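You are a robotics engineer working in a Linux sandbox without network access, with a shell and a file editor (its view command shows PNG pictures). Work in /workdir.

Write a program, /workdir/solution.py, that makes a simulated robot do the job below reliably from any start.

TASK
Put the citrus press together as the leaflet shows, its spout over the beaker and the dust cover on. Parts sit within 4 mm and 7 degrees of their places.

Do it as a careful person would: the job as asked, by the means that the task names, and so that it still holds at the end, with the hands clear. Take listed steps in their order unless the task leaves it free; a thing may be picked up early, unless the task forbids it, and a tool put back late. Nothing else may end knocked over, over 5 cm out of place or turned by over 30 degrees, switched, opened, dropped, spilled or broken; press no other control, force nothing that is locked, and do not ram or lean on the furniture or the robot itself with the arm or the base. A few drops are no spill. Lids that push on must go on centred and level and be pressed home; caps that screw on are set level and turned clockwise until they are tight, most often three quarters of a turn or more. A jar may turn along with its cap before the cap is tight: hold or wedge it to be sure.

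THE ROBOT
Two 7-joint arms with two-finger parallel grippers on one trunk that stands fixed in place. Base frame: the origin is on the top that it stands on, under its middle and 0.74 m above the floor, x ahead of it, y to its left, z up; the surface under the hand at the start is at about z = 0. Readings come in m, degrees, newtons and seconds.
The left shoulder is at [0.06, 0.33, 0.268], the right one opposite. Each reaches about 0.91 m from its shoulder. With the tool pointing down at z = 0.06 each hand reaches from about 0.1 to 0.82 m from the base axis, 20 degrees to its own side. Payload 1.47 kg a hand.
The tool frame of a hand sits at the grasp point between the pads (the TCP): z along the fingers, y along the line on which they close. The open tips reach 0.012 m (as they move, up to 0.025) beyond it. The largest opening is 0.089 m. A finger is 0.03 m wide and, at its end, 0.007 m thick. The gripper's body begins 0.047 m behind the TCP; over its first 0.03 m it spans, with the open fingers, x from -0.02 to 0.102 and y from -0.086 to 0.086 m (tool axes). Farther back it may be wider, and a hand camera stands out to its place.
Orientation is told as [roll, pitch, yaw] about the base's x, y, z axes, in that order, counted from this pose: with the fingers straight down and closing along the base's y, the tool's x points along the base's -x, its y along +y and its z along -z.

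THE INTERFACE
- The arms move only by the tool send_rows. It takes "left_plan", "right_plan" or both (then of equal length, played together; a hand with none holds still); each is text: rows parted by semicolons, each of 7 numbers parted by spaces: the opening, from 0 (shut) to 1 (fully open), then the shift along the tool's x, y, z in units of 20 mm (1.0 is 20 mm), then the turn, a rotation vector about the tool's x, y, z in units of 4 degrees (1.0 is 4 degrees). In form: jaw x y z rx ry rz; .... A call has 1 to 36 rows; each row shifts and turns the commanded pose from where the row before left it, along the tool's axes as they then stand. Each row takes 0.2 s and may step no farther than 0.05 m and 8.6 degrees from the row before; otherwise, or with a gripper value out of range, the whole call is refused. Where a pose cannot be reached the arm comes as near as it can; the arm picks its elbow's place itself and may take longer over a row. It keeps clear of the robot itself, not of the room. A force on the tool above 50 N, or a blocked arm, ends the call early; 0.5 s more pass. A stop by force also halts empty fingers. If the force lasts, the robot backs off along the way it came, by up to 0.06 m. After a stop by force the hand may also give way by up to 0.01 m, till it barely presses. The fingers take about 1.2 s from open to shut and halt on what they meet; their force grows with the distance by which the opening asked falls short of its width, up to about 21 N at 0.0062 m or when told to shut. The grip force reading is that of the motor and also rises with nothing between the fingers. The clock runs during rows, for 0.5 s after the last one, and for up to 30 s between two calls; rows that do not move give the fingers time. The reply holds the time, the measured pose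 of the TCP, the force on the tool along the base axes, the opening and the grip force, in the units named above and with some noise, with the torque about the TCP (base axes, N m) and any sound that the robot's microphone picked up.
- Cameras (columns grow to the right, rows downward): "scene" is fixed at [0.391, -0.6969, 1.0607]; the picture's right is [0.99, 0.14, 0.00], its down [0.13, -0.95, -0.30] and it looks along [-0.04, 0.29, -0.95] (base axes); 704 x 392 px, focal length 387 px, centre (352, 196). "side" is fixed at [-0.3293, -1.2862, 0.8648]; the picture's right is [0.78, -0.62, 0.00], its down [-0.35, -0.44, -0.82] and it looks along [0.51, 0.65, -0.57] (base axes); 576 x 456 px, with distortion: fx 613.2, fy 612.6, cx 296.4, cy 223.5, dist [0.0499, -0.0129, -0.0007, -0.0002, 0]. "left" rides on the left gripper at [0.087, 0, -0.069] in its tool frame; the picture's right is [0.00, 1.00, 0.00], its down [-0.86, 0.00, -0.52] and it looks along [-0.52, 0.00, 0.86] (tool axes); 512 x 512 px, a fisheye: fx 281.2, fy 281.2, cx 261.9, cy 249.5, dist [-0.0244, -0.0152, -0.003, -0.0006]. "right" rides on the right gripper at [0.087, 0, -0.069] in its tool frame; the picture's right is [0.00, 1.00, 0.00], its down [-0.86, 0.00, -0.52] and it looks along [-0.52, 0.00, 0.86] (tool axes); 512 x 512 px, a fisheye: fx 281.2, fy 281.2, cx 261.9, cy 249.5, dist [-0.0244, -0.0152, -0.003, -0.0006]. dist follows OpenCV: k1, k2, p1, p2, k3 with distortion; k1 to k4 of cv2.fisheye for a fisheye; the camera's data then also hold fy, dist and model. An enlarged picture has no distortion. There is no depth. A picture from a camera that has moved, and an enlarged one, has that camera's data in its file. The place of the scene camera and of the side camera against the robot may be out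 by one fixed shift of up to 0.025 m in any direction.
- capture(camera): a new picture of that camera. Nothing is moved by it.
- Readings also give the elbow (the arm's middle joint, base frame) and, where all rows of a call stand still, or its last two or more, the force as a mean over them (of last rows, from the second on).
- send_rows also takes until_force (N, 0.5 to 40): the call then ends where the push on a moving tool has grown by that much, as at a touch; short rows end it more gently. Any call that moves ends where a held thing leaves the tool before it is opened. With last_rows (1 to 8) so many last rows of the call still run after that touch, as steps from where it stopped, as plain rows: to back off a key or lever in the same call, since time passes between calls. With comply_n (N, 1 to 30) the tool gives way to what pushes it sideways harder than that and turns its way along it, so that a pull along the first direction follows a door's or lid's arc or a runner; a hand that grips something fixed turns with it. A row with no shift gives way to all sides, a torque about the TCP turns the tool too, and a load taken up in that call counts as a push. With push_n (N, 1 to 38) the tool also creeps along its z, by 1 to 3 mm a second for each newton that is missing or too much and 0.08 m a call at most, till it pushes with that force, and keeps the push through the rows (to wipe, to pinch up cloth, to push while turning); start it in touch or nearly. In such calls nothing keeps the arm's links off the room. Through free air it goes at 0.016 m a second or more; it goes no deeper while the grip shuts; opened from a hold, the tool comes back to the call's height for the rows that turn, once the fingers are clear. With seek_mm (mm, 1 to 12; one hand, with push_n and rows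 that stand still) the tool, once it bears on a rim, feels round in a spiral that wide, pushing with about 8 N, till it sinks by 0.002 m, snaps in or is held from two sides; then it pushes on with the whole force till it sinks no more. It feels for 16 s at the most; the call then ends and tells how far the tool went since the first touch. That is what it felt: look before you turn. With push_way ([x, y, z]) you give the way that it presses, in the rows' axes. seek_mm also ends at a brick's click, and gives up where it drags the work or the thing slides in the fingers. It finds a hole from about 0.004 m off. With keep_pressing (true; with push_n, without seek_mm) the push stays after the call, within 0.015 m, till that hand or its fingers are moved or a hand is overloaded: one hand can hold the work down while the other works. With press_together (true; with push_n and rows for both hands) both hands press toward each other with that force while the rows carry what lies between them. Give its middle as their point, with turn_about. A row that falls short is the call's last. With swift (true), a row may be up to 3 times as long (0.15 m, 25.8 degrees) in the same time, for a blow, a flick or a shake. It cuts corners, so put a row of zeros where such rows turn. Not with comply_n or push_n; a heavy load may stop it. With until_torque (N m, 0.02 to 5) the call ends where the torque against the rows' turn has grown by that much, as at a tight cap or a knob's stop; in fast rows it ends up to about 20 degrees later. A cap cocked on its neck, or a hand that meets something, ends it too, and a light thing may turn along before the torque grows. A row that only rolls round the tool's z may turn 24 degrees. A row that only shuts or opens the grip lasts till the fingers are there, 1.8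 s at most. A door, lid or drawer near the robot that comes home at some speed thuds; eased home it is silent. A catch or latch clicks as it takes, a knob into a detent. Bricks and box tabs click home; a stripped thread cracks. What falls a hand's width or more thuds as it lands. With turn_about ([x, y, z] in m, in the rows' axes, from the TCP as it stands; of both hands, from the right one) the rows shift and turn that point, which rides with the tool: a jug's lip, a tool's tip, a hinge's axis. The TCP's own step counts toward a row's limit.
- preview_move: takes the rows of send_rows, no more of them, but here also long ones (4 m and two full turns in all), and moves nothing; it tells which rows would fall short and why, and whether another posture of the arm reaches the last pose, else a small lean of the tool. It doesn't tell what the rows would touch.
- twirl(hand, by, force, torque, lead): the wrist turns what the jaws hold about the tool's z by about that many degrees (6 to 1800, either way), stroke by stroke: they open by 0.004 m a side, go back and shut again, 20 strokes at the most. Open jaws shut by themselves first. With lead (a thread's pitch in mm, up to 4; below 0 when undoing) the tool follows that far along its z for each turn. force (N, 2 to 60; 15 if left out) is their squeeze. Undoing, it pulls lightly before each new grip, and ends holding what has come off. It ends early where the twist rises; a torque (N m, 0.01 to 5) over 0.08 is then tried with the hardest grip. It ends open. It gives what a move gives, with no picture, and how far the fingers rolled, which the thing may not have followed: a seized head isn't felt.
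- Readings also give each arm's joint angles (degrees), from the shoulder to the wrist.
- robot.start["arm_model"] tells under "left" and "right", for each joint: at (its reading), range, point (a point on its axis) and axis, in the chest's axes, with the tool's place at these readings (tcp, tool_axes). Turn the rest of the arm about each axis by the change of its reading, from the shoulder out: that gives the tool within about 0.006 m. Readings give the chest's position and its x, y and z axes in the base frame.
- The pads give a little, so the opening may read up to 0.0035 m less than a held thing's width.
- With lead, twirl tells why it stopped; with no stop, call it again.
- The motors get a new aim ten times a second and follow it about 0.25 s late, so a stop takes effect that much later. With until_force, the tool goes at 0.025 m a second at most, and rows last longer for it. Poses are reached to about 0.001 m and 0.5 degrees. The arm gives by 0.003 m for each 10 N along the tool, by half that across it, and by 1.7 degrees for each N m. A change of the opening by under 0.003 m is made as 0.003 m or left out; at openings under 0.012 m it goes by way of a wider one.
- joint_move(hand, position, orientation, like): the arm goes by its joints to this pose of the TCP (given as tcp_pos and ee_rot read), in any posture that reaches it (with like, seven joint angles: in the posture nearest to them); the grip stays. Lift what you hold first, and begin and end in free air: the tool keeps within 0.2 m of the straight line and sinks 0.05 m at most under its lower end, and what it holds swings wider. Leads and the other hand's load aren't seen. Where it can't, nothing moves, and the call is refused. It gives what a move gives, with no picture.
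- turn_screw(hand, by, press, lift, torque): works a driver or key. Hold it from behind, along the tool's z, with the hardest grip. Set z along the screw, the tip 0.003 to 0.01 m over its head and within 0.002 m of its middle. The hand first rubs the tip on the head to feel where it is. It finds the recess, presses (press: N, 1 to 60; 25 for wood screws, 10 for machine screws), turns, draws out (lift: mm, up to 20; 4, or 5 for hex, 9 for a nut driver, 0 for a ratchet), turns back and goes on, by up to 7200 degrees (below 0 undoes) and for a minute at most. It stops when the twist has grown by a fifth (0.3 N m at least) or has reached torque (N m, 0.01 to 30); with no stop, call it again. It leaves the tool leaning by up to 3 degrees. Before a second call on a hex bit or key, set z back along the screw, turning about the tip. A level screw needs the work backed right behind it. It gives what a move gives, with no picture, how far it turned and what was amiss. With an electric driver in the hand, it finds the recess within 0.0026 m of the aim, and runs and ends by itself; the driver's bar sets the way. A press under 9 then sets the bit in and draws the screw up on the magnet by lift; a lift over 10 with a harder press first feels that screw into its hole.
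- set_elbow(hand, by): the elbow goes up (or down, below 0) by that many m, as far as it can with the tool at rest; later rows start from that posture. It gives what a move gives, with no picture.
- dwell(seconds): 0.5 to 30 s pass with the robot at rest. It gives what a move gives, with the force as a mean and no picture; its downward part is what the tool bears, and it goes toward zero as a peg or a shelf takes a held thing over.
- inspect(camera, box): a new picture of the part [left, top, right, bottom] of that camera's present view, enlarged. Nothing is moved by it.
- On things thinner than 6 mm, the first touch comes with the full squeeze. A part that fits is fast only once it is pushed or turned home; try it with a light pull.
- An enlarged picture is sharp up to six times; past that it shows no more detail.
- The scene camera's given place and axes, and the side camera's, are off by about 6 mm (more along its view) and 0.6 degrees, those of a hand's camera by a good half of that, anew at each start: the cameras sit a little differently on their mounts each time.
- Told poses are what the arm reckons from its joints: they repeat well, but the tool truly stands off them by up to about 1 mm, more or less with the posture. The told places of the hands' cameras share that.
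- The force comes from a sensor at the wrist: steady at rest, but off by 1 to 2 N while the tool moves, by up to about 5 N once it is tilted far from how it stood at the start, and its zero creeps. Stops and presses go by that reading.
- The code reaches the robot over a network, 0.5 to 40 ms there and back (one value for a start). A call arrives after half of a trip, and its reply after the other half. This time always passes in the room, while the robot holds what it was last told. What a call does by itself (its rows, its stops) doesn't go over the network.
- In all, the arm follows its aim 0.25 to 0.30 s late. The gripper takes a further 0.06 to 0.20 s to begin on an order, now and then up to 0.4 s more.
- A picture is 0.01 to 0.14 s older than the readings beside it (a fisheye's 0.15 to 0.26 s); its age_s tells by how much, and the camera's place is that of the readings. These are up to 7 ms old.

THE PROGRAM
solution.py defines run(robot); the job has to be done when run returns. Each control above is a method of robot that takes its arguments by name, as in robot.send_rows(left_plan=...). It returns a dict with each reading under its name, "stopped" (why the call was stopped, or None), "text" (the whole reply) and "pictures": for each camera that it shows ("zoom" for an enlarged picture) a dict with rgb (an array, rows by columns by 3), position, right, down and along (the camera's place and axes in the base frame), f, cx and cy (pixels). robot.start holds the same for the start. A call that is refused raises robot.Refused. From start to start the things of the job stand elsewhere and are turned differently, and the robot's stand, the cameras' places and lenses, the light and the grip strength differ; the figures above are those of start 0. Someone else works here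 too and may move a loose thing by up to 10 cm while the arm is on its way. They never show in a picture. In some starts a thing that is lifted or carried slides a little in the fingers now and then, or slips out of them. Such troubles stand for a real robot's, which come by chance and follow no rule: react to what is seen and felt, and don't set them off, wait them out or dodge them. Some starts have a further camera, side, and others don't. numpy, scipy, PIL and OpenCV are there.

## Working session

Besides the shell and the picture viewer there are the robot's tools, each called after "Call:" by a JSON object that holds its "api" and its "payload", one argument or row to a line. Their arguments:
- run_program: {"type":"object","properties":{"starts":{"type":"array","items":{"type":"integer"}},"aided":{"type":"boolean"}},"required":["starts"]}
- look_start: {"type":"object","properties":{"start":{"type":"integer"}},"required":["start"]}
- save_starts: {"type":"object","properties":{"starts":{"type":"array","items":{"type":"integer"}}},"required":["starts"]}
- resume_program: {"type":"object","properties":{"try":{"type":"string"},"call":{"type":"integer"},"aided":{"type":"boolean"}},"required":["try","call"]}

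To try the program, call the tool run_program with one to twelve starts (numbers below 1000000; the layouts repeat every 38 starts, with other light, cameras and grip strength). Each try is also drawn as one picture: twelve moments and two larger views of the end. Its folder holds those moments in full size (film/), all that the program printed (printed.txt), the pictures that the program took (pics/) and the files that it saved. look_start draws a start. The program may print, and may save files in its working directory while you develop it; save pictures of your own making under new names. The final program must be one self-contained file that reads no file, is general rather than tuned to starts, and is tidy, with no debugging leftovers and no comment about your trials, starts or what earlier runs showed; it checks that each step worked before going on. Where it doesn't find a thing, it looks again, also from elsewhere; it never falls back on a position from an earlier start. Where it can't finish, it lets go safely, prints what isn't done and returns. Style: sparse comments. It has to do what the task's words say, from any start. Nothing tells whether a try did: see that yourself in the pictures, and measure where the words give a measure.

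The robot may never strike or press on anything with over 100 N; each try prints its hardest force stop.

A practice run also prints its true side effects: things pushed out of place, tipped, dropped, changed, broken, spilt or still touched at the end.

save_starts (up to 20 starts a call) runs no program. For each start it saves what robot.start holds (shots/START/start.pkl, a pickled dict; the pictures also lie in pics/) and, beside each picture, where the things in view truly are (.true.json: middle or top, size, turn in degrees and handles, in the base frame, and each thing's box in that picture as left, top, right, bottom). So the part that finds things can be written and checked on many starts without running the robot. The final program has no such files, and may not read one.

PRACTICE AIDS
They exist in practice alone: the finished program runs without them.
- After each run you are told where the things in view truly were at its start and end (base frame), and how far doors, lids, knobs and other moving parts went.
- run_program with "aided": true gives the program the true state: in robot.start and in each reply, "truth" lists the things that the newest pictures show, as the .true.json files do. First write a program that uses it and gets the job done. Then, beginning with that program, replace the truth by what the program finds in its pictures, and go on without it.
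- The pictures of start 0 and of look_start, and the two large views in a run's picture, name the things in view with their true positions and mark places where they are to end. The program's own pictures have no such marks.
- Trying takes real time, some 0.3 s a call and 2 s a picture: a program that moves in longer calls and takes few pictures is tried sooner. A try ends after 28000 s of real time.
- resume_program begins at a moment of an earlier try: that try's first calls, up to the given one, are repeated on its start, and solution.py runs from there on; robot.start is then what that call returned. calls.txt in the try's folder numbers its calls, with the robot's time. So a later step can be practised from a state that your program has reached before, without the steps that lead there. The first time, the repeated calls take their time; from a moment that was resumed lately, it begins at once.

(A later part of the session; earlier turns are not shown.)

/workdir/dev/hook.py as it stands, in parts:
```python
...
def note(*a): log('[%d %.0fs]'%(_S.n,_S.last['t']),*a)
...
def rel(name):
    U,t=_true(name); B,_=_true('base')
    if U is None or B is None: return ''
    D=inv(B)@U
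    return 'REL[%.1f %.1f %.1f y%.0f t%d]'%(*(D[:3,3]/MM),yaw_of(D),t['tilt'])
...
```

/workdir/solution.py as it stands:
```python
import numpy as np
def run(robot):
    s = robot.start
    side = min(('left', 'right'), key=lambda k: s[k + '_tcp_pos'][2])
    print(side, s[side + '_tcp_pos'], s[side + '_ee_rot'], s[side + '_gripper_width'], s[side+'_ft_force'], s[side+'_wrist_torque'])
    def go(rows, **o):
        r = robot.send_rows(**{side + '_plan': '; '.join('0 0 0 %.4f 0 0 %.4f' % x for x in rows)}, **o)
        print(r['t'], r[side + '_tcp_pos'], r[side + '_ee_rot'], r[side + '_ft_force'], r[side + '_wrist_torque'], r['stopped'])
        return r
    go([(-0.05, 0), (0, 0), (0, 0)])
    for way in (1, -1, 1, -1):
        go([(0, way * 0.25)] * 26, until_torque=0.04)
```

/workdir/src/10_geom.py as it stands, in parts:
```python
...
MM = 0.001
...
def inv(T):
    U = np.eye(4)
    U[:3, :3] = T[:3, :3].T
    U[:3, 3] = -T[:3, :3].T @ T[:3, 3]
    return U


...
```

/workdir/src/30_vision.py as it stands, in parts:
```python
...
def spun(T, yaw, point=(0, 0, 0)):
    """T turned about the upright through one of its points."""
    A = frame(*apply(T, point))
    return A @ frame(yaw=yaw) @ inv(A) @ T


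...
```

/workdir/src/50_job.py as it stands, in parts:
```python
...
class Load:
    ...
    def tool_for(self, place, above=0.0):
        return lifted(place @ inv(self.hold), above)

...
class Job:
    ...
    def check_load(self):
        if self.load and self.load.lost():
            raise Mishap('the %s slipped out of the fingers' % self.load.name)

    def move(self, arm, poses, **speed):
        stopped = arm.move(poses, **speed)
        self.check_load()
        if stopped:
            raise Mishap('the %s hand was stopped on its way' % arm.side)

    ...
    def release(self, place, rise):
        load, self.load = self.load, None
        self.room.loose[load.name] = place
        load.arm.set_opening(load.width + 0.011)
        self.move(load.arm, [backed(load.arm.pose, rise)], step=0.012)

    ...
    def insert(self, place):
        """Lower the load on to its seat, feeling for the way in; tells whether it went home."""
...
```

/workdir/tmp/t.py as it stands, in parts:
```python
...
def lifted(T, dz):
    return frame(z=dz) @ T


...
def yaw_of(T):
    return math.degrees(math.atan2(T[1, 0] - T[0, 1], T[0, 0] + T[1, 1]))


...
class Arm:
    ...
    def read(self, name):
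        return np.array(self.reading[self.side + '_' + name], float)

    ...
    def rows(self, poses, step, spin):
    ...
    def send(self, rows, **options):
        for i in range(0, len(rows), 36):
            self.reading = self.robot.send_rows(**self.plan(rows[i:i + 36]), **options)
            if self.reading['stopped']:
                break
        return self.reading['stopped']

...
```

```bash
cd /workdir && cp tmp/final_v3.py solution.py && cp -r src tmp/src_v3 && grep -n "def spun" -A6 src/*.py; grep -n "def seat_costs" -A22 src/45_plan.py; grep -n "def costs" -A26 src/45_plan.py; grep -n "KEY_TURNS" src/*.py; grep -n "def insert" -A75 src/50_job.py; cat dev/build.sh dev/final.py; cat dev/hook.py | head -120
```

```text
src/30_vision.py:45:def spun(T, yaw, point=(0, 0, 0)):
src/30_vision.py-46-    """T turned about the upright through one of its points."""
src/30_vision.py-47-    A = frame(*apply(T, point))
src/30_vision.py-48-    return A @ frame(yaw=yaw) @ inv(A) @ T
src/30_vision.py-49-
src/30_vision.py-50-
src/30_vision.py-51-def nudged(T, x, axes=np.eye(4), point=(0, 0, 0)):
160:    def seat_costs(self, side, name, poses, width):
161-        rise = (SEATS[name].entry - SEATS[name].z) * MM + 0.025
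162-        posts = self.posts([name, 'dish'] if SEATS[name].y else [name, *self.press()])
163-        turns = (0, 50, 100) if name == 'small cone' else (0,)
164-        return np.max([self.costs(side, [spun(T, a) for T in poses], width + 0.01, rise, posts) for a in turns], 0)
165-
166-    def takes(self, name, start, posts, kinds):
167-        """For each hand and kind of grip that can take the part at start: its grips by their turn, with their costs."""
168-        for kind, yaws in kinds:
169-            balls = gripper_balls(kind.width)
170-            if (norm(apply(kind.tool, balls[PALM, None, :3]) - SHAPES[name].points) < balls[PALM, 3:]).any():
171-                continue
172-            level = math.degrees(math.atan2(start[2, 1], start[2, 0])) if yaws is ANY_WAY and tilt_of(start) > 5 else 0
173-            tools = [frame(yaw=level + yaw) @ kind.tool for yaw in yaws]
174-            poses = [start @ T for T in tools]
175-            slant = abs(kind.lean) + np.array([tilt_of(T @ DOWN) for T in poses])
176-            askew = (name == 'paddle') * abs(wrap(np.array(yaws), 180))
177-            clear = lowest(poses, balls[FINGERS]) > 1.5 * MM
178-            extra = np.where(clear, (slant + askew) / 50 + 0.5 * (kind.opening > 0.08), np.inf)
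179-            for side in SIDES if np.isfinite(extra).any() else ():
180-                cost = extra + self.costs(side, poses, kind.opening, CRUISE, posts)
181-                grips = {yaw: (c, kind._replace(side=side, tool=T))
182-                         for yaw, c, T in zip(yaws, cost, tools) if np.isfinite(c)}
136:    def costs(self, side, poses, opening, rise, posts):
137-        """How awkward it is for the hand to come down to each pose from the given height above it."""
138-        cost = np.array([max(strain(side, T), strain(side, backed(T, rise))) + abs(T[2, 1]) * 4
139-                         if T[2, 2] < -0.3 and abs(T[2, 1]) < 0.65 else np.inf for T in poses])
140-        able, balls = np.flatnonzero(np.isfinite(cost)), gripper_balls(opening)
141-        if len(able):
142-            ends = [poses[i] for i in able]
143-            room = np.minimum(self.beside_walls(side, ends, balls), lowest(ends, balls[LINKS]))
144-            for dz in (0, 0.015, 0.04) if max(abs(T[2, 1]) for T in ends) > 0.08 else (0,):
145-                way = [backed(T, dz) for T in ends]
146-                room = np.minimum(room, self.over_things(way, balls, posts[posts[:, 3] > lowest(way, balls).min()]))
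147-            cramped = 4 * ramp(room, 0.004, 0) + 2 * ramp(room, 0.025, 0) ** 2 + 0.3 * ramp(room, 0.06, 0)
148-            cost[able] += np.where(room > 0, cramped, np.inf)
149-            steep = [i for i in able if poses[i][2, 2] > -0.8 and np.isfinite(cost[i])]
150-            if steep:
151-                W = carried([poses[i] for i in steep], WRIST)
152-                room = (np.minimum(post_distance(W, posts), W[..., 2]) - WRIST[:, 3]).min(1)
153-                cost[steep] += 5 * ramp(room, 0.005, -0.04)
154-        for U in (U for s, U in self.refused if s == side):
155-            for i in able:
156-                near, angle = ramp(norm(poses[i][:2, 3] - U[:2, 3]), 0.16, 0.08), gap(poses[i], U)[1]
157-                cost[i] += near * (0.3 + 1.2 * ramp(angle, 50, 10) + 4 * (angle < 5))
158-        return cost
159-
160-    def seat_costs(self, side, name, poses, width):
161-        rise = (SEATS[name].entry - SEATS[name].z) * MM + 0.025
162-        posts = self.posts([name, 'dish'] if SEATS[name].y else [name, *self.press()])
src/50_job.py:10:KEY_TURNS = {'small cone': (np.arange(6.5, 100, 6.5), 3), 'bowl': ((0, 0, 1.5, -1.5), 0)}
src/50_job.py:464:        angles, onward = KEY_TURNS[load.name]
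431:    def insert(self, place):
432-        """Lower the load on to its seat, feeling for the way in; tells whether it went home."""
433-        name = self.load.name
434-        short, home = self.lower(place), SEATS[name].home * MM
435-        guided = name == 'bowl' and short < 20 * MM
436-        if short > 3 * MM and (guided or name == 'small cone'):
437-            place, short = self.feel_for_key(self.feel_for_middle(place, short) if guided else place, short)
438-        for options in ({}, {'seek_mm': 3}):
439-            if short > home and not guided:
440-                short = self.press_home(place, **options)
441-        return short < home
442-
443-    def hop(self, T):
444-        """Lift the load to the height of T before it goes there."""
445-        arm = self.load.arm
446-        self.move(arm, [lifted(arm.pose, T[2, 3] - arm.pose[2, 3]), T], spin=7)
447-
448-    def feel_for_middle(self, place, rest):
449-        """Feel how far the load goes each way round the spindle; gives the place in the middle of that play."""
450-        load, arm = self.load, self.load.arm
451-        for axis in np.eye(3)[:2]:
452-            middle, ends = load.tool_for(place, rest + 3 * MM), []
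453-            self.hop(middle)
454-            for way in (axis, -axis):
455-                arm.feel(frame(*(5 * MM * way)) @ middle, 2, 0.0006)
456-                ends.append((arm.pose - middle)[:3, 3] @ axis)
457-            place = frame(*(np.mean(ends) * axis)) @ place
458-            note('NOTE middle', np.array(ends) / MM)
459-        return place
460-
461-    def feel_for_key(self, place, rest):
462-        """Try the load at several turns till it sinks; gives the place so turned and how far short of it that is."""
463-        load, arm = self.load, self.load.arm
464-        angles, onward = KEY_TURNS[load.name]
465-        for angle in angles:
466-            turned = place @ frame(yaw=angle)
467-            self.hop(load.tool_for(turned, rest + 3 * MM))
468-            short = self.lower(turned)
469-            if short < min(rest - 2 * MM, 5 * MM):
470-                turned = turned @ frame(yaw=onward)
471-                self.move(arm, [load.tool_for(turned, short + MM)], spin=1)
472-                break
473-        return turned, short
474-
475-    def fit_on(self):
476-        room, load, arm = self.room, self.load, self.load.arm
477-        name, seat = load.name, SEATS[load.name]
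478-        entry = (seat.entry - seat.z) * MM
479-        back = frame(-min(0.07, 1.3 * norm(SHAPES[name].points[:, :2]).max()) if not seat.y else 0)
480-
481-        def stand_off(T):
482-            return lifted(T @ back, entry + 0.05)
483-
484-        place = self.carry([room.seat(name) @ frame(yaw=yaw) for yaw in range(0, 360, seat.period)],
485-                           lambda tools: room.seat_costs(arm.side, name, tools, load.width), stand_off)
486-        way = inv(room.seat(name)) @ place
487-        for _ in range(3):
488-            place = self.find_seat(name) @ way
489-            self.move(arm, [load.tool_for(place, entry + h) for h in (0.045, 0.018)], step=0.02)
490-            if not load.look():
491-                raise Mishap('the %s has shifted in the fingers' % name)
492-            self.move(arm, [load.tool_for(place, entry + 0.005)], step=0.01)
493-            if self.insert(place):
494-                self.release(load.pose, 0.07)
495-                return self.check_seated(arm, name, place)
496-            self.move(arm, [lifted(arm.pose, entry + 0.02), stand_off(load.tool_for(place))], step=0.012)
497-        raise Mishap('the %s does not go home' % name)
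498-
499-    def bring(self, name, aside=False):
500-        """Take the part to its seat, or to a spot from which that is easier, or just aside."""
501-        for _ in range(14):
502-            ways = self.room.ways(name, {side: arm.handicap for side, arm in self.arms.items()}, aside)
503-            if not ways:
504-                break
505-            _, grip, spot = ways[0]
506-            note('WAY', name, round(ways[0][0], 1), grip.side, grip.lean, round(grip.width / MM), spot is not None and spot[:2, 3].round(2))
#!/bin/bash
# usage: build.sh [sabotage rate] [parts]
cd /workdir; (cat src/10_geom.py src/20_parts.py src/30_vision.py src/40_arm.py src/45_plan.py; echo; echo "SAB_RATE=${1:-0}; SAB_PARTS='${2:-dish beaker spindle bowl strainer paddle small cone large cone cover}'"; cat dev/hook.py src/5*.py) > solution.py; python -m py_compile solution.py && python -m pyflakes solution.py 2>/dev/null; wc -l solution.py
import re,glob,sys,subprocess
src=''.join(open(f).read() for f in sorted(glob.glob('/workdir/src/*.py')))
L=[l for l in src.split('\n') if not re.match(r'\s*(\[?note\(|tag\(|watch\(|robot = spy\()',l)]
ind=lambda l: len(l)-len(l.lstrip())
L=[l for l,n in zip(L,L[1:]+['']) if not (l.strip()=='else:' and (not n.strip() or ind(n)<=ind(l)))]
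s='\n'.join(L).replace('touched = arm.feel','arm.feel')
out=sys.argv[1] if len(sys.argv)>1 else '/workdir/solution.py'
open(out,'w').write(s)
compile(s,out,'exec')
print(len(L),'lines'); subprocess.run([sys.executable,'/workdir/dev/lint.py',out])

import pickle as _pk, os as _os, time as _time
_N={'citrus press base':'base','drip dish':'dish','juice beaker':'beaker','drive spindle':'spindle','spouted juice bowl':'bowl','pulp strainer':'strainer','pulp paddle':'paddle','small reamer cone':'small cone','large reamer cone':'large cone','dust cover':'cover'}
_S=None
def log(*a):
    with open('log.txt','a') as f: print(*a,file=f)
class Spy:
    def __init__(s,robot,keep=True):
        s._r=robot; s.start=robot.start; s.Refused=robot.Refused; s.truth={t['name']:t for t in robot.start.get('truth',[])}; s.n=0; s.last=robot.start; s.keep=keep; s.tag=''
    def __getattr__(s,name):
        f=getattr(s._r,name)
        def g(**kw):
            if name=='send_rows' and SABOTAGE: kw=sabotage(kw)
            try: r=f(**kw)
            except s.Refused as e:
                s.n+=1; log('   [%d] %s REFUSED %s'%(s.n,name,str(e)[:200])); raise
            s.n+=1
            for t in r.get('truth',[]):
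                o=s.truth.get(t['name'])
                if o and t['name'] in _N and 'centre' in t and _os.environ.get('X') and norm(np.array(o['centre'])-t['centre'])>0.004: log('   [%d] truth moved'%s.n,t['name'],o['centre'],t['centre'])
                s.truth[t['name']]=t
            if 'left_tcp_pos' in r: s.last=r
            if name=='preview_move' and 'every row is in reach' not in r['text']: log('   [%d] preview'%s.n,r['text'][:260].replace('\n',' '))
            if r.get('pictures') and s.keep:
                for k,p in r['pictures'].items():
                    q=dict(p); q['png']=cv2.imencode('.png',p['rgb'])[1]; del q['rgb']
                    _pk.dump(dict(pic=q,cam=kw.get('camera'),truth=dict(s.truth),tag=s.tag,reading={a:b for a,b in s.last.items() if a.startswith(('left_','right_'))}),open('v%04d.pkl'%s.n,'wb'))
            for sd in ('left','right'):
                if name in ('send_rows','joint_move') and norm(np.array(r.get(sd+'_ft_force',[0,0,0]),float))>14: log('   [%d t=%s] NOTE force'%(s.n,r.get('t')),name,sd,r[sd+'_ft_force'],[k for k in kw if 'plan' not in k],r[sd+'_tcp_pos'])
            if r.get('stopped') and not ('until_force' in kw and 'as much as was asked' in r['stopped'] ): log('   [%d t=%s] %s STOP %s'%(s.n,r.get('t'),name,r['stopped'][:150]))
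            if 'heard' in r: log('   [%d] heard'%s.n,r['heard'])
            return r
        return g
def spy(robot):
    global _S
    np.set_printoptions(precision=2,suppress=True,linewidth=200)
    _S=Spy(robot); return _S
def tag(t): _S.tag=t
def note(*a): log('[%d %.0fs]'%(_S.n,_S.last['t']),*a)
def show(T,U=None):
    if U is not None: return '(%.1f %.1f %.1f|%.1f %.1f %.1f)'%(*((U[:3,3]-T[:3,3])/MM),*Rotation.from_matrix(U[:3,:3]@T[:3,:3].T).as_rotvec(degrees=True))
    return '(%.1f %.1f %.1f|%.1f %.1f %.1f)'%(*(T[:3,3]/MM),*Rotation.from_matrix(T[:3,:3]).as_rotvec(degrees=True))
def _true(name):
    for n,t in _S.truth.items():
        if _N.get(n)==name: return frame(*t['centre'][:2],t['foot_top_z'][0],t['yaw'])@frame(0,{'base':.04,'bowl':.019}.get(name,0)),t
    return None,None
def err(name,T):
    U,t=_true(name)
    if U is None: return ''
    per={'base':360,'bowl':360,'paddle':180,'spindle':90}.get(name)
    return 'ERR[%.1f %.1f %.1f%s%s]'%(*((T[:3,3]-U[:3,3])/MM),' y%.1f'%wrap(yaw_of(T)-yaw_of(U),per) if per else '',' tilt%d'%t['tilt'] if t['tilt'] else '')
def rel(name):
    U,t=_true(name); B,_=_true('base')
    if U is None or B is None: return ''
    D=inv(B)@U
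    return 'REL[%.1f %.1f %.1f y%.0f t%d]'%(*(D[:3,3]/MM),yaw_of(D),t['tilt'])
def state(name):
    U,t=_true(name)
    return '' if t is None else 'TRUE %s z%s tilt %s yaw %s'%(t['centre'],t['foot_top_z'],t['tilt'],t['yaw'])

SABOTAGE=SAB_RATE
_J=None; _DROPS={}; _RNG=np.random.default_rng()
def watch(job):
    global _J
    _J=job
def sabotage(kw):
    load=_J and _J.load
    if not load or len(kw)>1 or load.lost() or getattr(load,'spared',False) or _DROPS.get(load.name,0)>=1: return kw
    (key,plan),=kw.items(); rows=[r.split() for r in plan.split(';')]
    if len(rows)<12 or load.pose[2,3]>0.135: return kw
    load.spared=True
    if _RNG.random()>SABOTAGE or load.name not in SAB_PARTS: return kw
    _DROPS[load.name]=1
    k=int(_RNG.integers(1,len(rows)-1)); rows=rows[:min(k+3,33)]
    for r in rows[min(k,30):]: r[0]='%.3f'%min(1,(load.width+0.012)/FULL_OPENING)
    rows+=[[rows[-1][0]]+['0']*6]*1+[['0']*7]*2
    note('NOTE SABOTAGE',load.name,k,len(plan.split(';')))
    return {key:'; '.join(' '.join(r) for r in rows)}
def pose_note(name,T):
    U,t=_true(name); P=apply(T,SHAPES[name].points); c=apply(T,SHAPES[name].middle)
    return 'at %s z%.1f..%.1f tilt %.0f'%((c*1e3).round(),P[:,2].min()*1e3,P[:,2].max()*1e3,tilt_of(T))+(' '+state(name) if t else '')
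```

```bash
cd /workdir && python3 - <<'E'
import re
p='src/50_job.py'; s=open(p).read()
s=s.replace("""'bowl': ((0, 0, 1.5, -1.5), 0)}
""","""'bowl': ((0, 0, 1.5, -1.5), 0)}
# how far the small cone can turn each way on the spindle, and the spindle on the drive
CONE_PLAY, SPINDLE_PLAY = 4, 9
""")
s=s.replace("""    def fit_on(self):
""","""    def square_up(self):
        \"\"\"Feel the ends of the small cone's play; leave it, and the spindle that it takes along, in the middle.\"\"\"
        load, arm = self.load, self.load.arm
        start, play, felt = lifted(load.pose, 0.5 * MM), CONE_PLAY + SPINDLE_PLAY, [0.0]

        def arc(a, b):
            return [load.tool_for(spun(start, yaw)) for yaw in np.linspace(a, b, int(abs(b - a)) + 3)[1:]]

        for way in (1, -1, 1, -1):
            arm.send(arm.rows(arc(felt[-1], felt[-1] + way * (2 * play + 4)), 0.005, 2), until_torque=0.04)
            self.check_load()
            felt.append(yaw_of(load.pose @ inv(start)))
            note('NOTE play', np.array(felt), rel('small cone'), rel('spindle'), rel('paddle'))
            if way < 0 and np.ptp(felt) > 2 * play - 4:
                break
        middle = min(felt) + min(np.ptp(felt) / 2, play)
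        for a, b in ((felt[-1], middle + CONE_PLAY), (middle + CONE_PLAY, middle)):
            self.move(arm, arc(a, b))

    def fit_on(self):
""")
s=s.replace("""            if self.insert(place):
                self.release(load.pose, 0.07)
""","""            if self.insert(place):
                if name == 'small cone':
                    self.square_up()
                self.release(load.pose, 0.07)
""")
open(p,'w').write(s)
p='src/45_plan.py'; s=open(p).read()
s=s.replace("turns = (0, 50, 100) if name","turns = (-20, 40, 100) if name")
open(p,'w').write(s)
E
dev/build.sh; cat dev/t_plan.py | head -60; ls shots | tr '\n' ' '; cat dev/sum.py
```

```text
2075 solution.py
exec(open('dev/data.py').read())
import json
def truth(s):
    T={}
    for f in glob.glob('shots/%d/pics/*.true.json'%s):
        for t in json.load(open(f))['things']: T[t['name']]=t
    return T
for s in map(int,sys.argv[1:]):
    tr=truth(s); R=Room(); R.loose={N[n]:tpose(t) for n,t in tr.items() if n in N}
    ys=[T[1,3] for T in R.loose.values()]; R.span=(min(ys),max(ys))
    t=tr.get('leaflet'); R.easels=[frame(*t['centre'][:2],0,t['yaw'])@frame(0,-.094) if t else frame(.532,-.607,0,-90)]
    out=[]; last=['right']; t0=time.time()
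    for name in SEATS:
        o=name[:5]
        for k in range(2):
            W=R.ways(name,last)
            if not W: o+=' NONE!!'; break
            c,g,spot=W[0]; last=[g.side]; o+=' %s%s %.1f'%(g.side[0].upper(),'%+d'%g.lean if g.lean else '',c)
            if spot is None: break
            o+='>(%.2f,%.2f)'%tuple(spot[:2,3]); R.loose[name]=spot
        del R.loose[name]; R.fitted[name]=seat_of(name); out.append(o)
    print(s,'%.0fs'%(time.time()-t0),' | '.join(out))
0 1 10 11 12 13 14 15 16 17 18 19 2 3 4 5 6 7 8 9 import sys,re,glob
import numpy as np
SE={'dish':(-102,6,0),'beaker':(-102,10,0),'spindle':(0,103,90),'bowl':(0,95,360),'strainer':(0,126,0),'paddle':(0,134,180),'small cone':(0,146,90),'large cone':(0,149,0),'cover':(0,140,0)}
for run in sys.argv[1:]:
    try: L=open(run+'/log.txt').read().splitlines()
    except Exception as e: print(run,'no log'); continue
    print('==',run,L[-1][:14])
    for l in L:
        if ' DONE' in l:
            o=[]; bad=False
            for n,x,y,z,a,t in re.findall(r'([a-z][a-z ]*)REL\[(\S+) (\S+) (\S+) y(\S+) t(\d+)',l.split('DONE ')[1]):
                Y,Z,p=SE[n.strip()]; d=np.linalg.norm([float(x),float(y)-Y,float(z)-Z]); w=(float(a)+p/2)%p-p/2 if p else 0
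                b=d>4 or abs(w)>7 or int(t)>7; bad|=b
                o.append('%s %.1f%s%s%s'%(n.strip()[:5],d,'/%d°'%w if p else '',' t'+t if int(t) else '','!!' if b else ''))
            print('  BAD' if bad else '  ok',', '.join(o)); continue
        m=re.search(r'load .* (\S+)/(\S+) width \S+ \((.*)\|(.*)\) ERR\[(\S+) (\S+) ([^ \]]+)',l)
        if m:
            sh=np.linalg.norm([float(v) for v in m[3].split()]); er=np.hypot(float(m[5]),float(m[6]))
            if sh>2.5 or er>1.8 or abs(float(m[7]))>2.2 or float(m[1])<0.8*float(m[2]): print('  ',l[:170])
            continue
        m=re.search(r'review [a-z ]+ \[([^\]]*)\] \(([^|]*)\|',l)
        if m:
            if max(map(float,m[1].split()))<0.45 or np.linalg.norm([float(v) for v in m[2].split()])>1.2: print('  ',l[:170])
            continue
        m=re.search(r'(look [a-z ]+|SEATED [a-z ]+|press) (0\.\d+)',l)
        if m and float(m[2])<0.4: print('  ',l[:170]); continue
        m=re.search(r'found [a-z ]+ \[\((\S+),.*?(ERR\[(\S+) (\S+)|False|$)',l)
        if m and (not m[3] or np.hypot(float(m[3]),float(m[4]))>7 or float(m[1])<0.2): print('  ',l[:170]); continue
        if re.search(r'MISHAP|STOP|heard|NOT SEATED|FAILED|preview|REFUSED|WAY.*\[|pushed|after|found [a-z ]+ \[\]|NOTE|LOCATED|spots|fallen|track',l): print('  ',l[:190])
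```

Call:
{"api": "run_program", "payload": {
  "starts": [64,65,66,67,68,69],
  "aided": true
}}

```text
start 64: the program ran to its end; ended at 758 s after 428 calls; force stops 0; side effects: none; picture: runs/042_start64/film.png
truly, at the start (base frame, m): citrus press base middle [0.425, 0.144, 0.057], turned -113.0 degrees; drip dish middle [0.252, 0.234, 0.01], turned -93.0 degrees; juice beaker middle [0.293, -0.059, 0.033], turned -78.0 degrees; drive spindle middle [0.4, 0.01, 0.027], turned -54.0 degrees; spouted juice bowl middle [0.446, 0.346, 0.023], turned 72.0 degrees; pulp strainer middle [0.214, 0.358, 0.015], turned 166.0 degrees; pulp paddle middle [0.137, -0.047, 0.006], turned 162.0 degrees; small reamer cone middle [0.36, -0.14, 0.019], turned 25.0 degrees; large reamer cone middle [0.256, -0.228, 0.024], turned 118.0 degrees; dust cover middle [0.118, 0.138, 0.043], turned -22.0 degrees; leaflet middle [0.591, -0.215, 0.133], turned -87.0 degrees
truly, at the end (base frame, m): citrus press base middle [0.425, 0.144, 0.057], turned -113.0 degrees; drip dish middle [0.367, 0.169, 0.016], turned -42.0 degrees; juice beaker middle [0.367, 0.17, 0.043], turned 34.0 degrees; drive spindle middle [0.462, 0.129, 0.129], turned -114.0 degrees; spouted juice bowl middle [0.444, 0.136, 0.118], turned -113.0 degrees; pulp strainer middle [0.462, 0.129, 0.141], turned 175.0 degrees; pulp paddle middle [0.462, 0.129, 0.14], turned 66.0 degrees; small reamer cone middle [0.462, 0.128, 0.165], turned 66.0 degrees; large reamer cone middle [0.462, 0.128, 0.173], turned 172.0 degrees; dust cover middle [0.462, 0.128, 0.183], turned 31.0 degrees; brown mailer right front ear middle [0.021, -0.809, 0.002], turned to -0.0 degrees (shut 90.0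, open 0.0); brown mailer front wall middle [0.02, -0.7, 0.002], turned to 0.0 degrees (shut 90.0, open 0.0); brown mailer right wall top middle [0.103, -0.851, 0.002], turned to 0.0 degrees (shut 90.0, open 0.0); brown mailer right outer wall middle [0.103, -0.818, 0.002], turned to -0.0 degrees (shut 90.0, open 0.0)
truly, parts that move: brown mailer front wall turns from 90 (shut) to 0 (open) degrees: 0 at the start, 0 to 0 on the way, 0 at the end; brown mailer right outer wall turns from 90 (shut) to 0 (open) degrees: -0 at the start, -0 to -0 on the way, -0 at the end; brown mailer right front ear turns from 90 (shut) to 0 (open) degrees: -0 at the start, -0 to -0 on the way, -0 at the end; brown mailer left back ear turns from 90 (shut) to 0 (open) degrees: 0 at the start, 0 to 0 on the way, 0 at the end; brown mailer left lid wing turns from 90 (shut) to 0 (open) degrees: 0 at the start, 0 to 0 on the way, 0 at the end; brown mailer left outer wall turns from 90 (shut) to 0 (open) degrees: -0 at the start, -0 to -0 on the way, -0 at the end; brown mailer left wall top turns from 90 (shut) to 0 (open) degrees: 0 at the start, 0 to 0 on the way, 0 at the end; brown mailer left inner wall turns from 90 (shut) to 0 (open) degrees: 0 at the start, 0 to 0 on the way, 0 at the end
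Looking again: the bowl slipped out of the fingers.
Looking again: the bowl slipped out of the fingers.

start 65: the program ran to its end; ended at 614 s after 368 calls; force stops 0; side effects: none; picture: runs/042_start65/film.png
truly, at the start (base frame, m): citrus press base middle [0.37, -0.04, 0.057], turned -71.0 degrees; drip dish middle [0.177, 0.011, 0.01], turned -164.0 degrees; juice beaker middle [0.316, -0.366, 0.033], turned 179.0 degrees; drive spindle middle [0.415, 0.157, 0.027], turned -174.0 degrees; spouted juice bowl middle [0.452, 0.295, 0.023], turned -98.0 degrees; pulp strainer middle [0.156, 0.166, 0.015], turned -165.0 degrees; pulp paddle middle [0.214, -0.326, 0.006], turned -138.0 degrees; small reamer cone middle [0.45, -0.34, 0.019], turned -158.0 degrees; large reamer cone middle [0.339, -0.196, 0.024], turned -101.0 degrees; dust cover middle [0.148, -0.162, 0.043], turned 108.0 degrees; leaflet middle [0.613, -0.241, 0.133], turned -89.0 degrees; terracotta sample middle [0.23, -0.6, 0.008], turned -85.0 degrees
truly, at the end (base frame, m): citrus press base middle [0.37, -0.04, 0.057], turned -71.0 degrees; drip dish middle [0.311, -0.061, 0.016], turned 116.0 degrees; juice beaker middle [0.313, -0.059, 0.043], turned -132.0 degrees; drive spindle middle [0.408, -0.026, 0.129], turned 107.0 degrees; spouted juice bowl middle [0.39, -0.033, 0.118], turned -71.0 degrees; pulp strainer middle [0.409, -0.027, 0.141], turned 154.0 degrees; pulp paddle middle [0.408, -0.026, 0.14], turned -73.0 degrees; small reamer cone middle [0.408, -0.026, 0.165], turned -73.0 degrees; large reamer cone middle [0.409, -0.026, 0.173], turned -82.0 degrees; dust cover middle [0.409, -0.027, 0.183], turned 112.0 degrees; brown mailer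 front wall middle [0.02, -0.8, 0.002], turned to 0.0 degrees (shut 90.0, open 0.0); brown mailer right front ear middle [0.021, -0.909, 0.002], turned to -0.0 degrees (shut 90.0, open 0.0); leaflet middle [0.613, -0.241, 0.133], turned -89.0 degrees; brown mailer left front ear middle [0.021, -0.691, 0.002], turned to -0.0 degrees (shut 90.0, open 0.0); brown mailer middle [0.103, -0.8, 0.002], turned -90.0 degrees
truly, parts that move: brown mailer front wall turns from 90 (shut) to 0 (open) degrees: 0 at the start, 0 to 0 on the way, 0 at the end; brown mailer right front ear turns from 90 (shut) to 0 (open) degrees: -0 at the start, -0 to -0 on the way, -0 at the end; brown mailer left front ear turns from 90 (shut) to 0 (open) degrees: -0 at the start, -0 to -0 on the way, -0 at the end; brown mailer left back ear turns from 90 (shut) to 0 (open) degrees: 0 at the start, 0 to 0 on the way, 0 at the end; brown mailer left inner wall turns from 90 (shut) to 0 (open) degrees: 0 at the start, 0 to 0 on the way, 0 at the end; brown mailer left lid wing turns from 90 (shut) to 0 (open) degrees: 0 at the start, 0 to 0 on the way, 0 at the end; brown mailer left wall top turns from 90 (shut) to 0 (open) degrees: 0 at the start, 0 to 0 on the way, 0 at the end; brown mailer left outer wall turns from 90 (shut) to 0 (open) degrees: -0 at the start, -0 to -0 on the way, -0 at the end
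Looking again: the dish is not where it was.

start 66: the program ran to its end; ended at 539 s after 322 calls; force stops 0; side effects: none; picture: runs/042_start66/film.png
truly, at the start (base frame, m): citrus press base middle [0.37, 0.015, 0.057], turned -89.0 degrees; drip dish middle [0.139, -0.03, 0.01], turned -39.0 degrees; juice beaker middle [0.443, -0.329, 0.033], turned 97.0 degrees; drive spindle middle [0.52, -0.049, 0.027], turned -136.0 degrees; spouted juice bowl middle [0.474, 0.224, 0.023], turned 2.0 degrees; pulp strainer middle [0.128, 0.11, 0.015], turned 10.0 degrees; pulp paddle middle [0.248, -0.155, 0.006], turned 64.0 degrees; small reamer cone middle [0.229, -0.296, 0.019], turned 89.0 degrees; large reamer cone middle [0.166, -0.128, 0.024], turned -100.0 degrees; dust cover middle [0.394, -0.174, 0.043], turned 2.0 degrees; leaflet middle [0.634, -0.296, 0.133], turned -89.0 degrees
truly, at the end (base frame, m): citrus press base middle [0.37, 0.015, 0.057], turned -89.0 degrees; drip dish middle [0.308, 0.013, 0.016], turned 141.0 degrees; juice beaker middle [0.308, 0.013, 0.043], turned 144.0 degrees; drive spindle middle [0.411, 0.015, 0.129], turned 2.0 degrees; spouted juice bowl middle [0.391, 0.015, 0.118], turned -89.0 degrees; pulp strainer middle [0.41, 0.014, 0.141], turned 100.0 degrees; pulp paddle middle [0.41, 0.015, 0.14], turned 92.0 degrees; small reamer cone middle [0.411, 0.015, 0.165], turned 92.0 degrees; large reamer cone middle [0.411, 0.015, 0.173], turned -67.0 degrees; dust cover middle [0.411, 0.014, 0.183], turned 18.0 degrees; brown mailer front wall middle [0.02, -0.8, 0.002], turned to 0.0 degrees (shut 90.0, open 0.0); brown mailer right front ear middle [0.021, -0.909, 0.002], turned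 to -0.0 degrees (shut 90.0, open 0.0); brown mailer left front ear middle [0.021, -0.691, 0.002], turned to -0.0 degrees (shut 90.0, open 0.0); brown mailer middle [0.104, -0.8, 0.002], turned -90.0 degrees
truly, parts that move: brown mailer front wall turns from 90 (shut) to 0 (open) degrees: 0 at the start, 0 to 0 on the way, 0 at the end; brown mailer left front ear turns from 90 (shut) to 0 (open) degrees: -0 at the start, -0 to -0 on the way, -0 at the end; brown mailer left back ear turns from 90 (shut) to 0 (open) degrees: 0 at the start, 0 to 0 on the way, 0 at the end; brown mailer left inner wall turns from 90 (shut) to 0 (open) degrees: 0 at the start, 0 to 0 on the way, 0 at the end; brown mailer left lid wing turns from 90 (shut) to 0 (open) degrees: 0 at the start, 0 to 0 on the way, 0 at the end; brown mailer left wall top turns from 90 (shut) to 0 (open) degrees: 0 at the start, 0 to 0 on the way, 0 at the end; brown mailer left outer wall turns from 90 (shut) to 0 (open) degrees: -0 at the start, -0 to -0 on the way, -0 at the end; brown mailer right front ear turns from 90 (shut) to 0 (open) degrees: -0 at the start, -0 to -0 on the way, -0 at the end

start 67: the program ran to its end; ended at 598 s after 342 calls; force stops 0; side effects: none; picture: runs/042_start67/film.png
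truly, at the start (base frame, m): citrus press base middle [0.38, 0.041, 0.057], turned -88.0 degrees; drip dish middle [0.168, 0.104, 0.01], turned -78.0 degrees; juice beaker middle [0.156, -0.218, 0.033], turned 8.0 degrees; drive spindle middle [0.116, 0.029, 0.027], turned -143.0 degrees; spouted juice bowl middle [0.568, 0.232, 0.023], turned -133.0 degrees; pulp strainer middle [0.375, 0.249, 0.015], turned 114.0 degrees; pulp paddle middle [0.127, -0.05, 0.006], turned 93.0 degrees; small reamer cone middle [0.258, -0.315, 0.019], turned -10.0 degrees; large reamer cone middle [0.297, -0.089, 0.024], turned -22.0 degrees; dust cover middle [0.431, -0.148, 0.043], turned -93.0 degrees; leaflet middle [0.614, -0.293, 0.133], turned -89.0 degrees; paprika pot middle [0.335, 0.43, 0.043], turned -82.0 degrees; oregano pot middle [0.425, 0.43, 0.043], turned -85.0 degrees
truly, at the end (base frame, m): citrus press base middle [0.38, 0.041, 0.057], turned -88.0 degrees; drip dish middle [0.318, 0.038, 0.016], turned 135.0 degrees; juice beaker middle [0.319, 0.039, 0.043], turned -35.0 degrees; drive spindle middle [0.421, 0.043, 0.129], turned 179.0 degrees; spouted juice bowl middle [0.402, 0.043, 0.118], turned -89.0 degrees; pulp strainer middle [0.421, 0.043, 0.141], turned 89.0 degrees; pulp paddle middle [0.421, 0.043, 0.14], turned 90.0 degrees; small reamer cone middle [0.421, 0.042, 0.165], turned 90.0 degrees; large reamer cone middle [0.421, 0.041, 0.173], turned -4.0 degrees; dust cover middle [0.421, 0.043, 0.183], turned -90.0 degrees; brown mailer front wall middle [0.02, -0.8, 0.002], turned to 0.0 degrees (shut 90.0, open 0.0); brown mailer right front ear middle [0.021, -0.909, 0.002], turned to -0.0 degrees (shut 90.0, open 0.0); brown mailer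 left front ear middle [0.021, -0.691, 0.002], turned to -0.0 degrees (shut 90.0, open 0.0); brown mailer middle [0.103, -0.8, 0.002], turned -90.0 degrees
truly, parts that move: brown mailer front wall turns from 90 (shut) to 0 (open) degrees: 0 at the start, 0 to 0 on the way, 0 at the end; brown mailer right front ear turns from 90 (shut) to 0 (open) degrees: -0 at the start, -0 to -0 on the way, -0 at the end; brown mailer left front ear turns from 90 (shut) to 0 (open) degrees: -0 at the start, -0 to -0 on the way, -0 at the end; brown mailer left back ear turns from 90 (shut) to 0 (open) degrees: 0 at the start, 0 to 0 on the way, 0 at the end; brown mailer left inner wall turns from 90 (shut) to 0 (open) degrees: 0 at the start, 0 to 0 on the way, 0 at the end; brown mailer left lid wing turns from 90 (shut) to 0 (open) degrees: 0 at the start, 0 to 0 on the way, 0 at the end; brown mailer left wall top turns from 90 (shut) to 0 (open) degrees: 0 at the start, 0 to 0 on the way, 0 at the end; brown mailer left outer wall turns from 90 (shut) to 0 (open) degrees: -0 at the start, -0 to -0 on the way, -0 at the end

start 68: the program ran to its end; ended at 607 s after 369 calls; force stops 0; side effects: none; picture: runs/042_start68/film.png
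truly, at the start (base frame, m): citrus press base middle [0.37, -0.009, 0.057], turned -99.0 degrees; drip dish middle [0.185, -0.096, 0.01], turned -166.0 degrees; juice beaker middle [0.472, -0.299, 0.033], turned -156.0 degrees; drive spindle middle [0.278, -0.183, 0.027], turned 151.0 degrees; spouted juice bowl middle [0.396, 0.174, 0.023], turned -176.0 degrees; pulp strainer middle [0.167, 0.19, 0.015], turned 7.0 degrees; pulp paddle middle [0.116, -0.222, 0.006], turned -28.0 degrees; small reamer cone middle [0.195, 0.067, 0.019], turned -162.0 degrees; large reamer cone middle [0.199, -0.331, 0.024], turned -82.0 degrees; dust cover middle [0.434, -0.176, 0.043], turned -81.0 degrees; leaflet middle [0.629, -0.28, 0.133], turned -90.0 degrees; terracotta sample middle [0.23, -0.6, 0.008], turned -85.0 degrees; brown mailer left lid wing middle [0.269, -0.701, 0.002], turned to 0.0 degrees (shut 90.0, open 0.0); brown mailer left back ear middle [0.186, -0.691, 0.002], turned to 0.0 degrees (shut 90.0, open 0.0)
truly, at the end (base frame, m): citrus press base middle [0.37, -0.009, 0.057], turned -99.0 degrees; drip dish middle [0.309, 0.001, 0.016], turned -71.0 degrees; juice beaker middle [0.31, 0.001, 0.043], turned -105.0 degrees; drive spindle middle [0.41, -0.016, 0.129], turned 169.0 degrees; spouted juice bowl middle [0.391, -0.012, 0.118], turned -99.0 degrees; pulp strainer middle [0.41, -0.015, 0.141], turned 28.0 degrees; pulp paddle middle [0.41, -0.015, 0.14], turned 81.0 degrees; small reamer cone middle [0.41, -0.016, 0.165], turned 171.0 degrees; large reamer cone middle [0.411, -0.016, 0.173], turned -46.0 degrees; dust cover middle [0.41, -0.014, 0.183], turned 0.0 degrees
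truly, parts that move: brown mailer left lid wing turns from 90 (shut) to 0 (open) degrees: 0 at the start, 0 to 0 on the way, 0 at the end; brown mailer left back ear turns from 90 (shut) to 0 (open) degrees: 0 at the start, 0 to 0 on the way, 0 at the end; brown mailer front wall turns from 90 (shut) to 0 (open) degrees: 0 at the start, 0 to 0 on the way, 0 at the end; brown mailer right front ear turns from 90 (shut) to 0 (open) degrees: -0 at the start, -0 to -0 on the way, -0 at the end; brown mailer left front ear turns from 90 (shut) to 0 (open) degrees: -0 at the start, -0 to -0 on the way, -0 at the end; brown mailer left inner wall turns from 90 (shut) to 0 (open) degrees: 0 at the start, 0 to 0 on the way, 0 at the end; brown mailer left wall top turns from 90 (shut) to 0 (open) degrees: 0 at the start, 0 to 0 on the way, 0 at the end; brown mailer left outer wall turns from 90 (shut) to 0 (open) degrees: -0 at the start, -0 to -0 on the way, -0 at the end
Looking again: the strainer is not where it was.

start 69: the program ran to its end; ended at 876 s after 517 calls; force stops 0; side effects: none; picture: runs/042_start69/film.png
truly, at the start (base frame, m): citrus press base middle [0.35, -0.045, 0.057], turned -83.0 degrees; drip dish middle [0.169, -0.195, 0.01], turned 31.0 degrees; juice beaker middle [0.281, -0.339, 0.033], turned -51.0 degrees; drive spindle middle [0.274, 0.15, 0.027], turned 6.0 degrees; spouted juice bowl middle [0.394, 0.208, 0.023], turned -11.0 degrees; pulp strainer middle [0.053, 0.158, 0.015], turned 152.0 degrees; pulp paddle middle [0.378, -0.417, 0.006], turned 94.0 degrees; small reamer cone middle [0.268, -0.189, 0.019], turned 53.0 degrees; large reamer cone middle [0.178, -0.372, 0.024], turned 11.0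 degrees; dust cover middle [0.395, -0.207, 0.043], turned -93.0 degrees; leaflet middle [0.579, -0.33, 0.133], turned -90.0 degrees; terracotta sample middle [0.18, -0.65, 0.008], turned -85.0 degrees; brown mailer left lid wing middle [0.219, -0.751, 0.002], turned to 0.0 degrees (shut 90.0, open 0.0)
truly, at the end (base frame, m): citrus press base middle [0.35, -0.045, 0.057], turned -83.0 degrees; drip dish middle [0.288, -0.052, 0.016], turned 41.0 degrees; juice beaker middle [0.29, -0.052, 0.043], turned 76.0 degrees; spouted juice bowl middle [0.371, -0.042, 0.118], turned -83.0 degrees; pulp strainer middle [0.391, -0.04, 0.141], turned 114.0 degrees; pulp paddle middle [0.39, -0.04, 0.14], turned -85.0 degrees; small reamer cone middle [0.39, -0.04, 0.165], turned 95.0 degrees; large reamer cone middle [0.39, -0.039, 0.173], turned 103.0 degrees; dust cover middle [0.39, -0.04, 0.183], turned -102.0 degrees
truly, parts that move: brown mailer left lid wing turns from 90 (shut) to 0 (open) degrees: 0 at the start, 0 to 0 on the way, 0 at the end; brown mailer front wall turns from 90 (shut) to 0 (open) degrees: 0 at the start, 0 to 0 on the way, 0 at the end; brown mailer left front ear turns from 90 (shut) to 0 (open) degrees: -0 at the start, -0 to -0 on the way, -0 at the end; brown mailer right front ear turns from 90 (shut) to 0 (open) degrees: -0 at the start, -0 to -0 on the way, -0 at the end; brown mailer left outer wall turns from 90 (shut) to 0 (open) degrees: -0 at the start, -0 to -0 on the way, -0 at the end; brown mailer right outer wall turns from 90 (shut) to 0 (open) degrees: -0 at the start, -0 to -0 on the way, -0 at the end; brown mailer left back ear turns from 90 (shut) to 0 (open) degrees: 0 at the start, 0 to 0 on the way, 0 at the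 end; brown mailer left inner wall turns from 90 (shut) to 0 (open) degrees: 0 at the start, 0 to 0 on the way, 0 at the end
Looking again: the spindle slipped out of the fingers.
Looking again: the large cone slipped out of the fingers.
```

```bash
cd /workdir; for s in 64 65 66 67 68 69; do echo "== $s"; grep -E "NOTE play|NOTE force|DONE" runs/042_start$s/log.txt | cut -c1-330; grep -c STOP runs/042_start$s/log.txt; done; python3 dev/sum.py runs/042_* | grep -E "^==|^  (ok|BAD)"
```

```text
== 64
[356 640s] NOTE play [ 0.  16.4] REL[0.7 -0.6 147.0 y-165 t0] REL[-0.6 -0.1 103.0 y10 t1] REL[-0.6 -0.1 133.0 y-170 t1]
[357 647s] NOTE play [  0.   16.4 -13.7] REL[-0.6 -0.1 147.0 y165 t0] REL[-0.6 -0.1 103.0 y-9 t1] REL[-0.6 -0.1 134.0 y172 t1]
[425 754s] DONE dishREL[-0.4 -103.2 6.0 y71 t0] beakerREL[-1.3 -103.5 10.0 y147 t0] spindleREL[-0.6 -0.1 103.0 y-1 t0] bowlREL[-0.1 -0.4 95.0 y0 t0] strainerREL[-0.6 -0.1 126.0 y-72 t0] paddleREL[-0.6 -0.1 134.0 y179 t0] small coneREL[0.3 0.3 146.0 y179 t0] large coneREL[0.3 0.3 149.0 y-75 t0] coverREL[0.3 0.3 140.0 y144 t0]
3
== 65
[294 489s] NOTE play [ 0.  18.3] REL[-0.9 0.5 147.0 y16 t0] REL[-0.9 0.5 103.0 y-170 t1] REL[-1.8 0.8 133.0 y10 t1]
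[295 496s] NOTE play [  0.   18.3 -11.7] REL[-0.9 0.5 147.0 y-14 t0] REL[-0.9 0.5 103.0 y171 t1] REL[-1.8 0.8 134.0 y-9 t1]
[365 609s] DONE dishREL[0.6 -102.6 6.0 y-173 t0] beakerREL[-0.6 -100.1 10.0 y-61 t0] spindleREL[-0.9 0.5 103.0 y178 t0] bowlREL[-0.1 0.2 95.0 y0 t0] strainerREL[0.4 1.1 126.0 y-135 t0] paddleREL[-0.9 0.5 134.0 y-2 t0] small coneREL[-0.9 0.5 146.0 y-2 t0] large coneREL[-0.5 1.4 149.0 y-11 t0] coverREL[0.4 1.1 140.0 y-177 t0]
1
== 66
[244 410s] NOTE play [ 0.  16.4] REL[-0.3 0.0 147.0 y-163 t0] REL[-0.3 0.0 103.0 y100 t0] REL[0.7 -0.0 134.0 y-170 t0]
[245 417s] NOTE play [  0.   16.4 -13.6] REL[0.7 -0.0 148.0 y166 t0] REL[0.7 -0.0 103.0 y82 t1] REL[0.7 -0.0 134.0 y173 t1]
[319 535s] DONE dishREL[0.9 -102.0 6.0 y-130 t0] beakerREL[0.9 -102.0 10.0 y-127 t0] spindleREL[0.7 1.0 103.0 y91 t0] bowlREL[0.4 -0.0 95.0 y0 t0] strainerREL[1.7 -0.0 126.0 y-171 t0] paddleREL[0.7 -0.0 134.0 y-179 t0] small coneREL[0.7 1.0 146.0 y-179 t0] large coneREL[0.7 1.0 149.0 y22 t0] coverREL[1.7 1.0 140.0 y107 t0]
1
== 67
[270 480s] NOTE play [ 0.  16.1] REL[-0.5 2.0 147.0 y-165 t1] REL[-0.6 1.0 103.0 y-81 t1] REL[-0.6 1.0 134.0 y-171 t1]
[271 487s] NOTE play [  0.   16.1 -13.8] REL[-0.5 2.0 147.0 y165 t1] REL[-0.6 1.0 103.0 y-99 t1] REL[-0.5 2.0 134.0 y172 t1]
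[339 593s] DONE dishREL[0.8 -102.1 6.0 y-137 t0] beakerREL[-0.1 -101.0 10.0 y53 t0] spindleREL[-0.6 1.0 103.0 y-93 t0] bowlREL[-0.9 1.1 95.0 y-1 t0] strainerREL[-0.6 1.0 126.0 y177 t0] paddleREL[-0.6 1.0 134.0 y178 t0] small coneREL[0.4 1.0 146.0 y178 t0] large coneREL[1.4 1.0 149.0 y84 t0] coverREL[-0.6 1.0 140.0 y-2 t0]
1
== 68
[297 489s] NOTE play [ 0.  16.6] REL[0.7 0.6 147.0 y-73 t0] REL[0.8 -0.4 103.0 y-79 t0] REL[-0.2 -0.5 134.0 y-168 t0]
[298 496s] NOTE play [  0.   16.6 -13.5] REL[0.7 0.6 147.0 y-103 t0] REL[0.7 0.6 103.0 y-98 t1] REL[-0.3 0.4 134.0 y175 t1]
[366 602s] DONE dishREL[-0.3 -101.8 6.0 y28 t0] beakerREL[-0.5 -100.8 10.0 y-6 t0] spindleREL[0.7 0.6 103.0 y-92 t0] bowlREL[-0.3 0.2 95.0 y0 t0] strainerREL[-0.3 0.4 126.0 y127 t0] paddleREL[-0.3 0.4 134.0 y180 t0] small coneREL[0.7 0.6 146.0 y-90 t0] large coneREL[0.5 1.6 149.0 y53 t0] coverREL[-1.3 0.3 140.0 y99 t0]
1
== 69
[369 618s] NOTE play [ 0. 15.] REL[-1.1 0.4 147.0 y-166 t0] REL[-0.1 0.3 103.0 y-171 t2] REL[-1.1 0.4 133.0 y10 t2]
[370 626s] NOTE play [  0.   15.  -14.9] REL[-0.1 0.3 147.0 y164 t1] REL[-0.1 0.3 103.0 y170 t1] REL[-0.1 0.3 134.0 y-9 t1]
[514 871s] DONE dishREL[-0.6 -102.4 6.0 y124 t0] beakerREL[-0.4 -100.4 10.0 y159 t0] spindleREL[-0.1 0.3 103.0 y177 t0] bowlREL[-0.4 0.2 95.0 y0 t0] strainerREL[0.0 1.3 126.0 y-163 t0] paddleREL[-0.1 0.3 134.0 y-2 t0] small coneREL[-0.1 0.3 146.0 y178 t0] large coneREL[-1.1 0.4 149.0 y-174 t0] coverREL[-0.1 0.3 140.0 y-19 t0]
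3
== runs/042_start64 [425 754s] DON
  ok dish 1.3, beake 2.0, spind 0.6/-1°, bowl 0.4/0°, strai 0.6, paddl 0.6/-1°, small 0.4/-1°, large 0.4, cover 0.4
== runs/042_start65 [365 609s] DON
  ok dish 0.8, beake 2.0, spind 1.0/-2°, bowl 0.2/0°, strai 1.2, paddl 1.0/-2°, small 1.0/-2°, large 1.5, cover 1.2
== runs/042_start66 [319 535s] DON
  ok dish 0.9, beake 0.9, spind 1.2/1°, bowl 0.4/0°, strai 1.7, paddl 0.7/1°, small 1.2/1°, large 1.2, cover 2.0
== runs/042_start67 [339 593s] DON
  ok dish 0.8, beake 1.0, spind 1.2/-3°, bowl 1.4/-1°, strai 1.2, paddl 1.2/-2°, small 1.1/-2°, large 1.7, cover 1.2
== runs/042_start68 [366 602s] DON
  ok dish 0.4, beake 1.3, spind 0.9/-2°, bowl 0.4/0°, strai 0.5, paddl 0.5/0°, small 0.9/0°, large 1.7, cover 1.3
== runs/042_start69 [514 871s] DON
  ok dish 0.7, beake 1.6, spind 0.3/-3°, bowl 0.4/0°, strai 1.3, paddl 0.3/-2°, small 0.3/-2°, large 1.2, cover 0.3
```

```bash
cd /workdir && sed -i 's/^CONE_PLAY, SPINDLE_PLAY = 4, 9/CONE_PLAY, SPINDLE_PLAY = 5, 10/; s/np.ptp(felt) > 2 \* play - 4:/np.ptp(felt) > 1.5 * play:/' src/50_job.py && grep -n "def square_up" -A20 src/50_job.py && dev/build.sh
```

```text
477:    def square_up(self):
478-        """Feel the ends of the small cone's play; leave it, and the spindle that it takes along, in the middle."""
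479-        load, arm = self.load, self.load.arm
480-        start, play, felt = lifted(load.pose, 0.5 * MM), CONE_PLAY + SPINDLE_PLAY, [0.0]
481-
482-        def arc(a, b):
483-            return [load.tool_for(spun(start, yaw)) for yaw in np.linspace(a, b, int(abs(b - a)) + 3)[1:]]
484-
485-        for way in (1, -1, 1, -1):
486-            arm.send(arm.rows(arc(felt[-1], felt[-1] + way * (2 * play + 4)), 0.005, 2), until_torque=0.04)
487-            self.check_load()
488-            felt.append(yaw_of(load.pose @ inv(start)))
489-            note('NOTE play', np.array(felt), rel('small cone'), rel('spindle'), rel('paddle'))
490-            if way < 0 and np.ptp(felt) > 1.5 * play:
491-                break
492-        middle = min(felt) + min(np.ptp(felt) / 2, play)
493-        for a, b in ((felt[-1], middle + CONE_PLAY), (middle + CONE_PLAY, middle)):
494-            self.move(arm, arc(a, b))
495-
496-    def fit_on(self):
497-        room, load, arm = self.room, self.load, self.load.arm
2075 solution.py
```

Call:
{"api": "run_program", "payload": {
  "starts": [153,157,161,166],
  "aided": true
}}

```text
start 153: the simulator could not run this start; take another

start 157: the simulator could not run this start; take another

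start 161: the simulator could not run this start; take another

start 166: the simulator could not run this start; take another
```

```bash
cd /workdir && python3 -m py_compile solution.py && wc -l solution.py && ls -d runs/04* && df -h /workdir /tmp | cat && free -m && du -sh runs
```

```text
2075 solution.py
runs/040_start26
runs/040_start27
runs/040_start28
runs/040_start29
runs/040_start30
runs/040_start31
runs/041_start29
runs/042_start64
runs/042_start65
runs/042_start66
runs/042_start67
runs/042_start68
runs/042_start69
runs/043_start153
runs/043_start157
runs/043_start161
runs/043_start166
Filesystem      Size  Used Avail Use% Mounted on
/dev/vda        252G  7.6G   74G  10% /
/dev/vda        252G  7.6G   74G  10% /
               total        used        free      shared  buff/cache   available
Mem:            3984         403        3309          13         527        3581
Swap:              0           0           0
6.1G	runs
```

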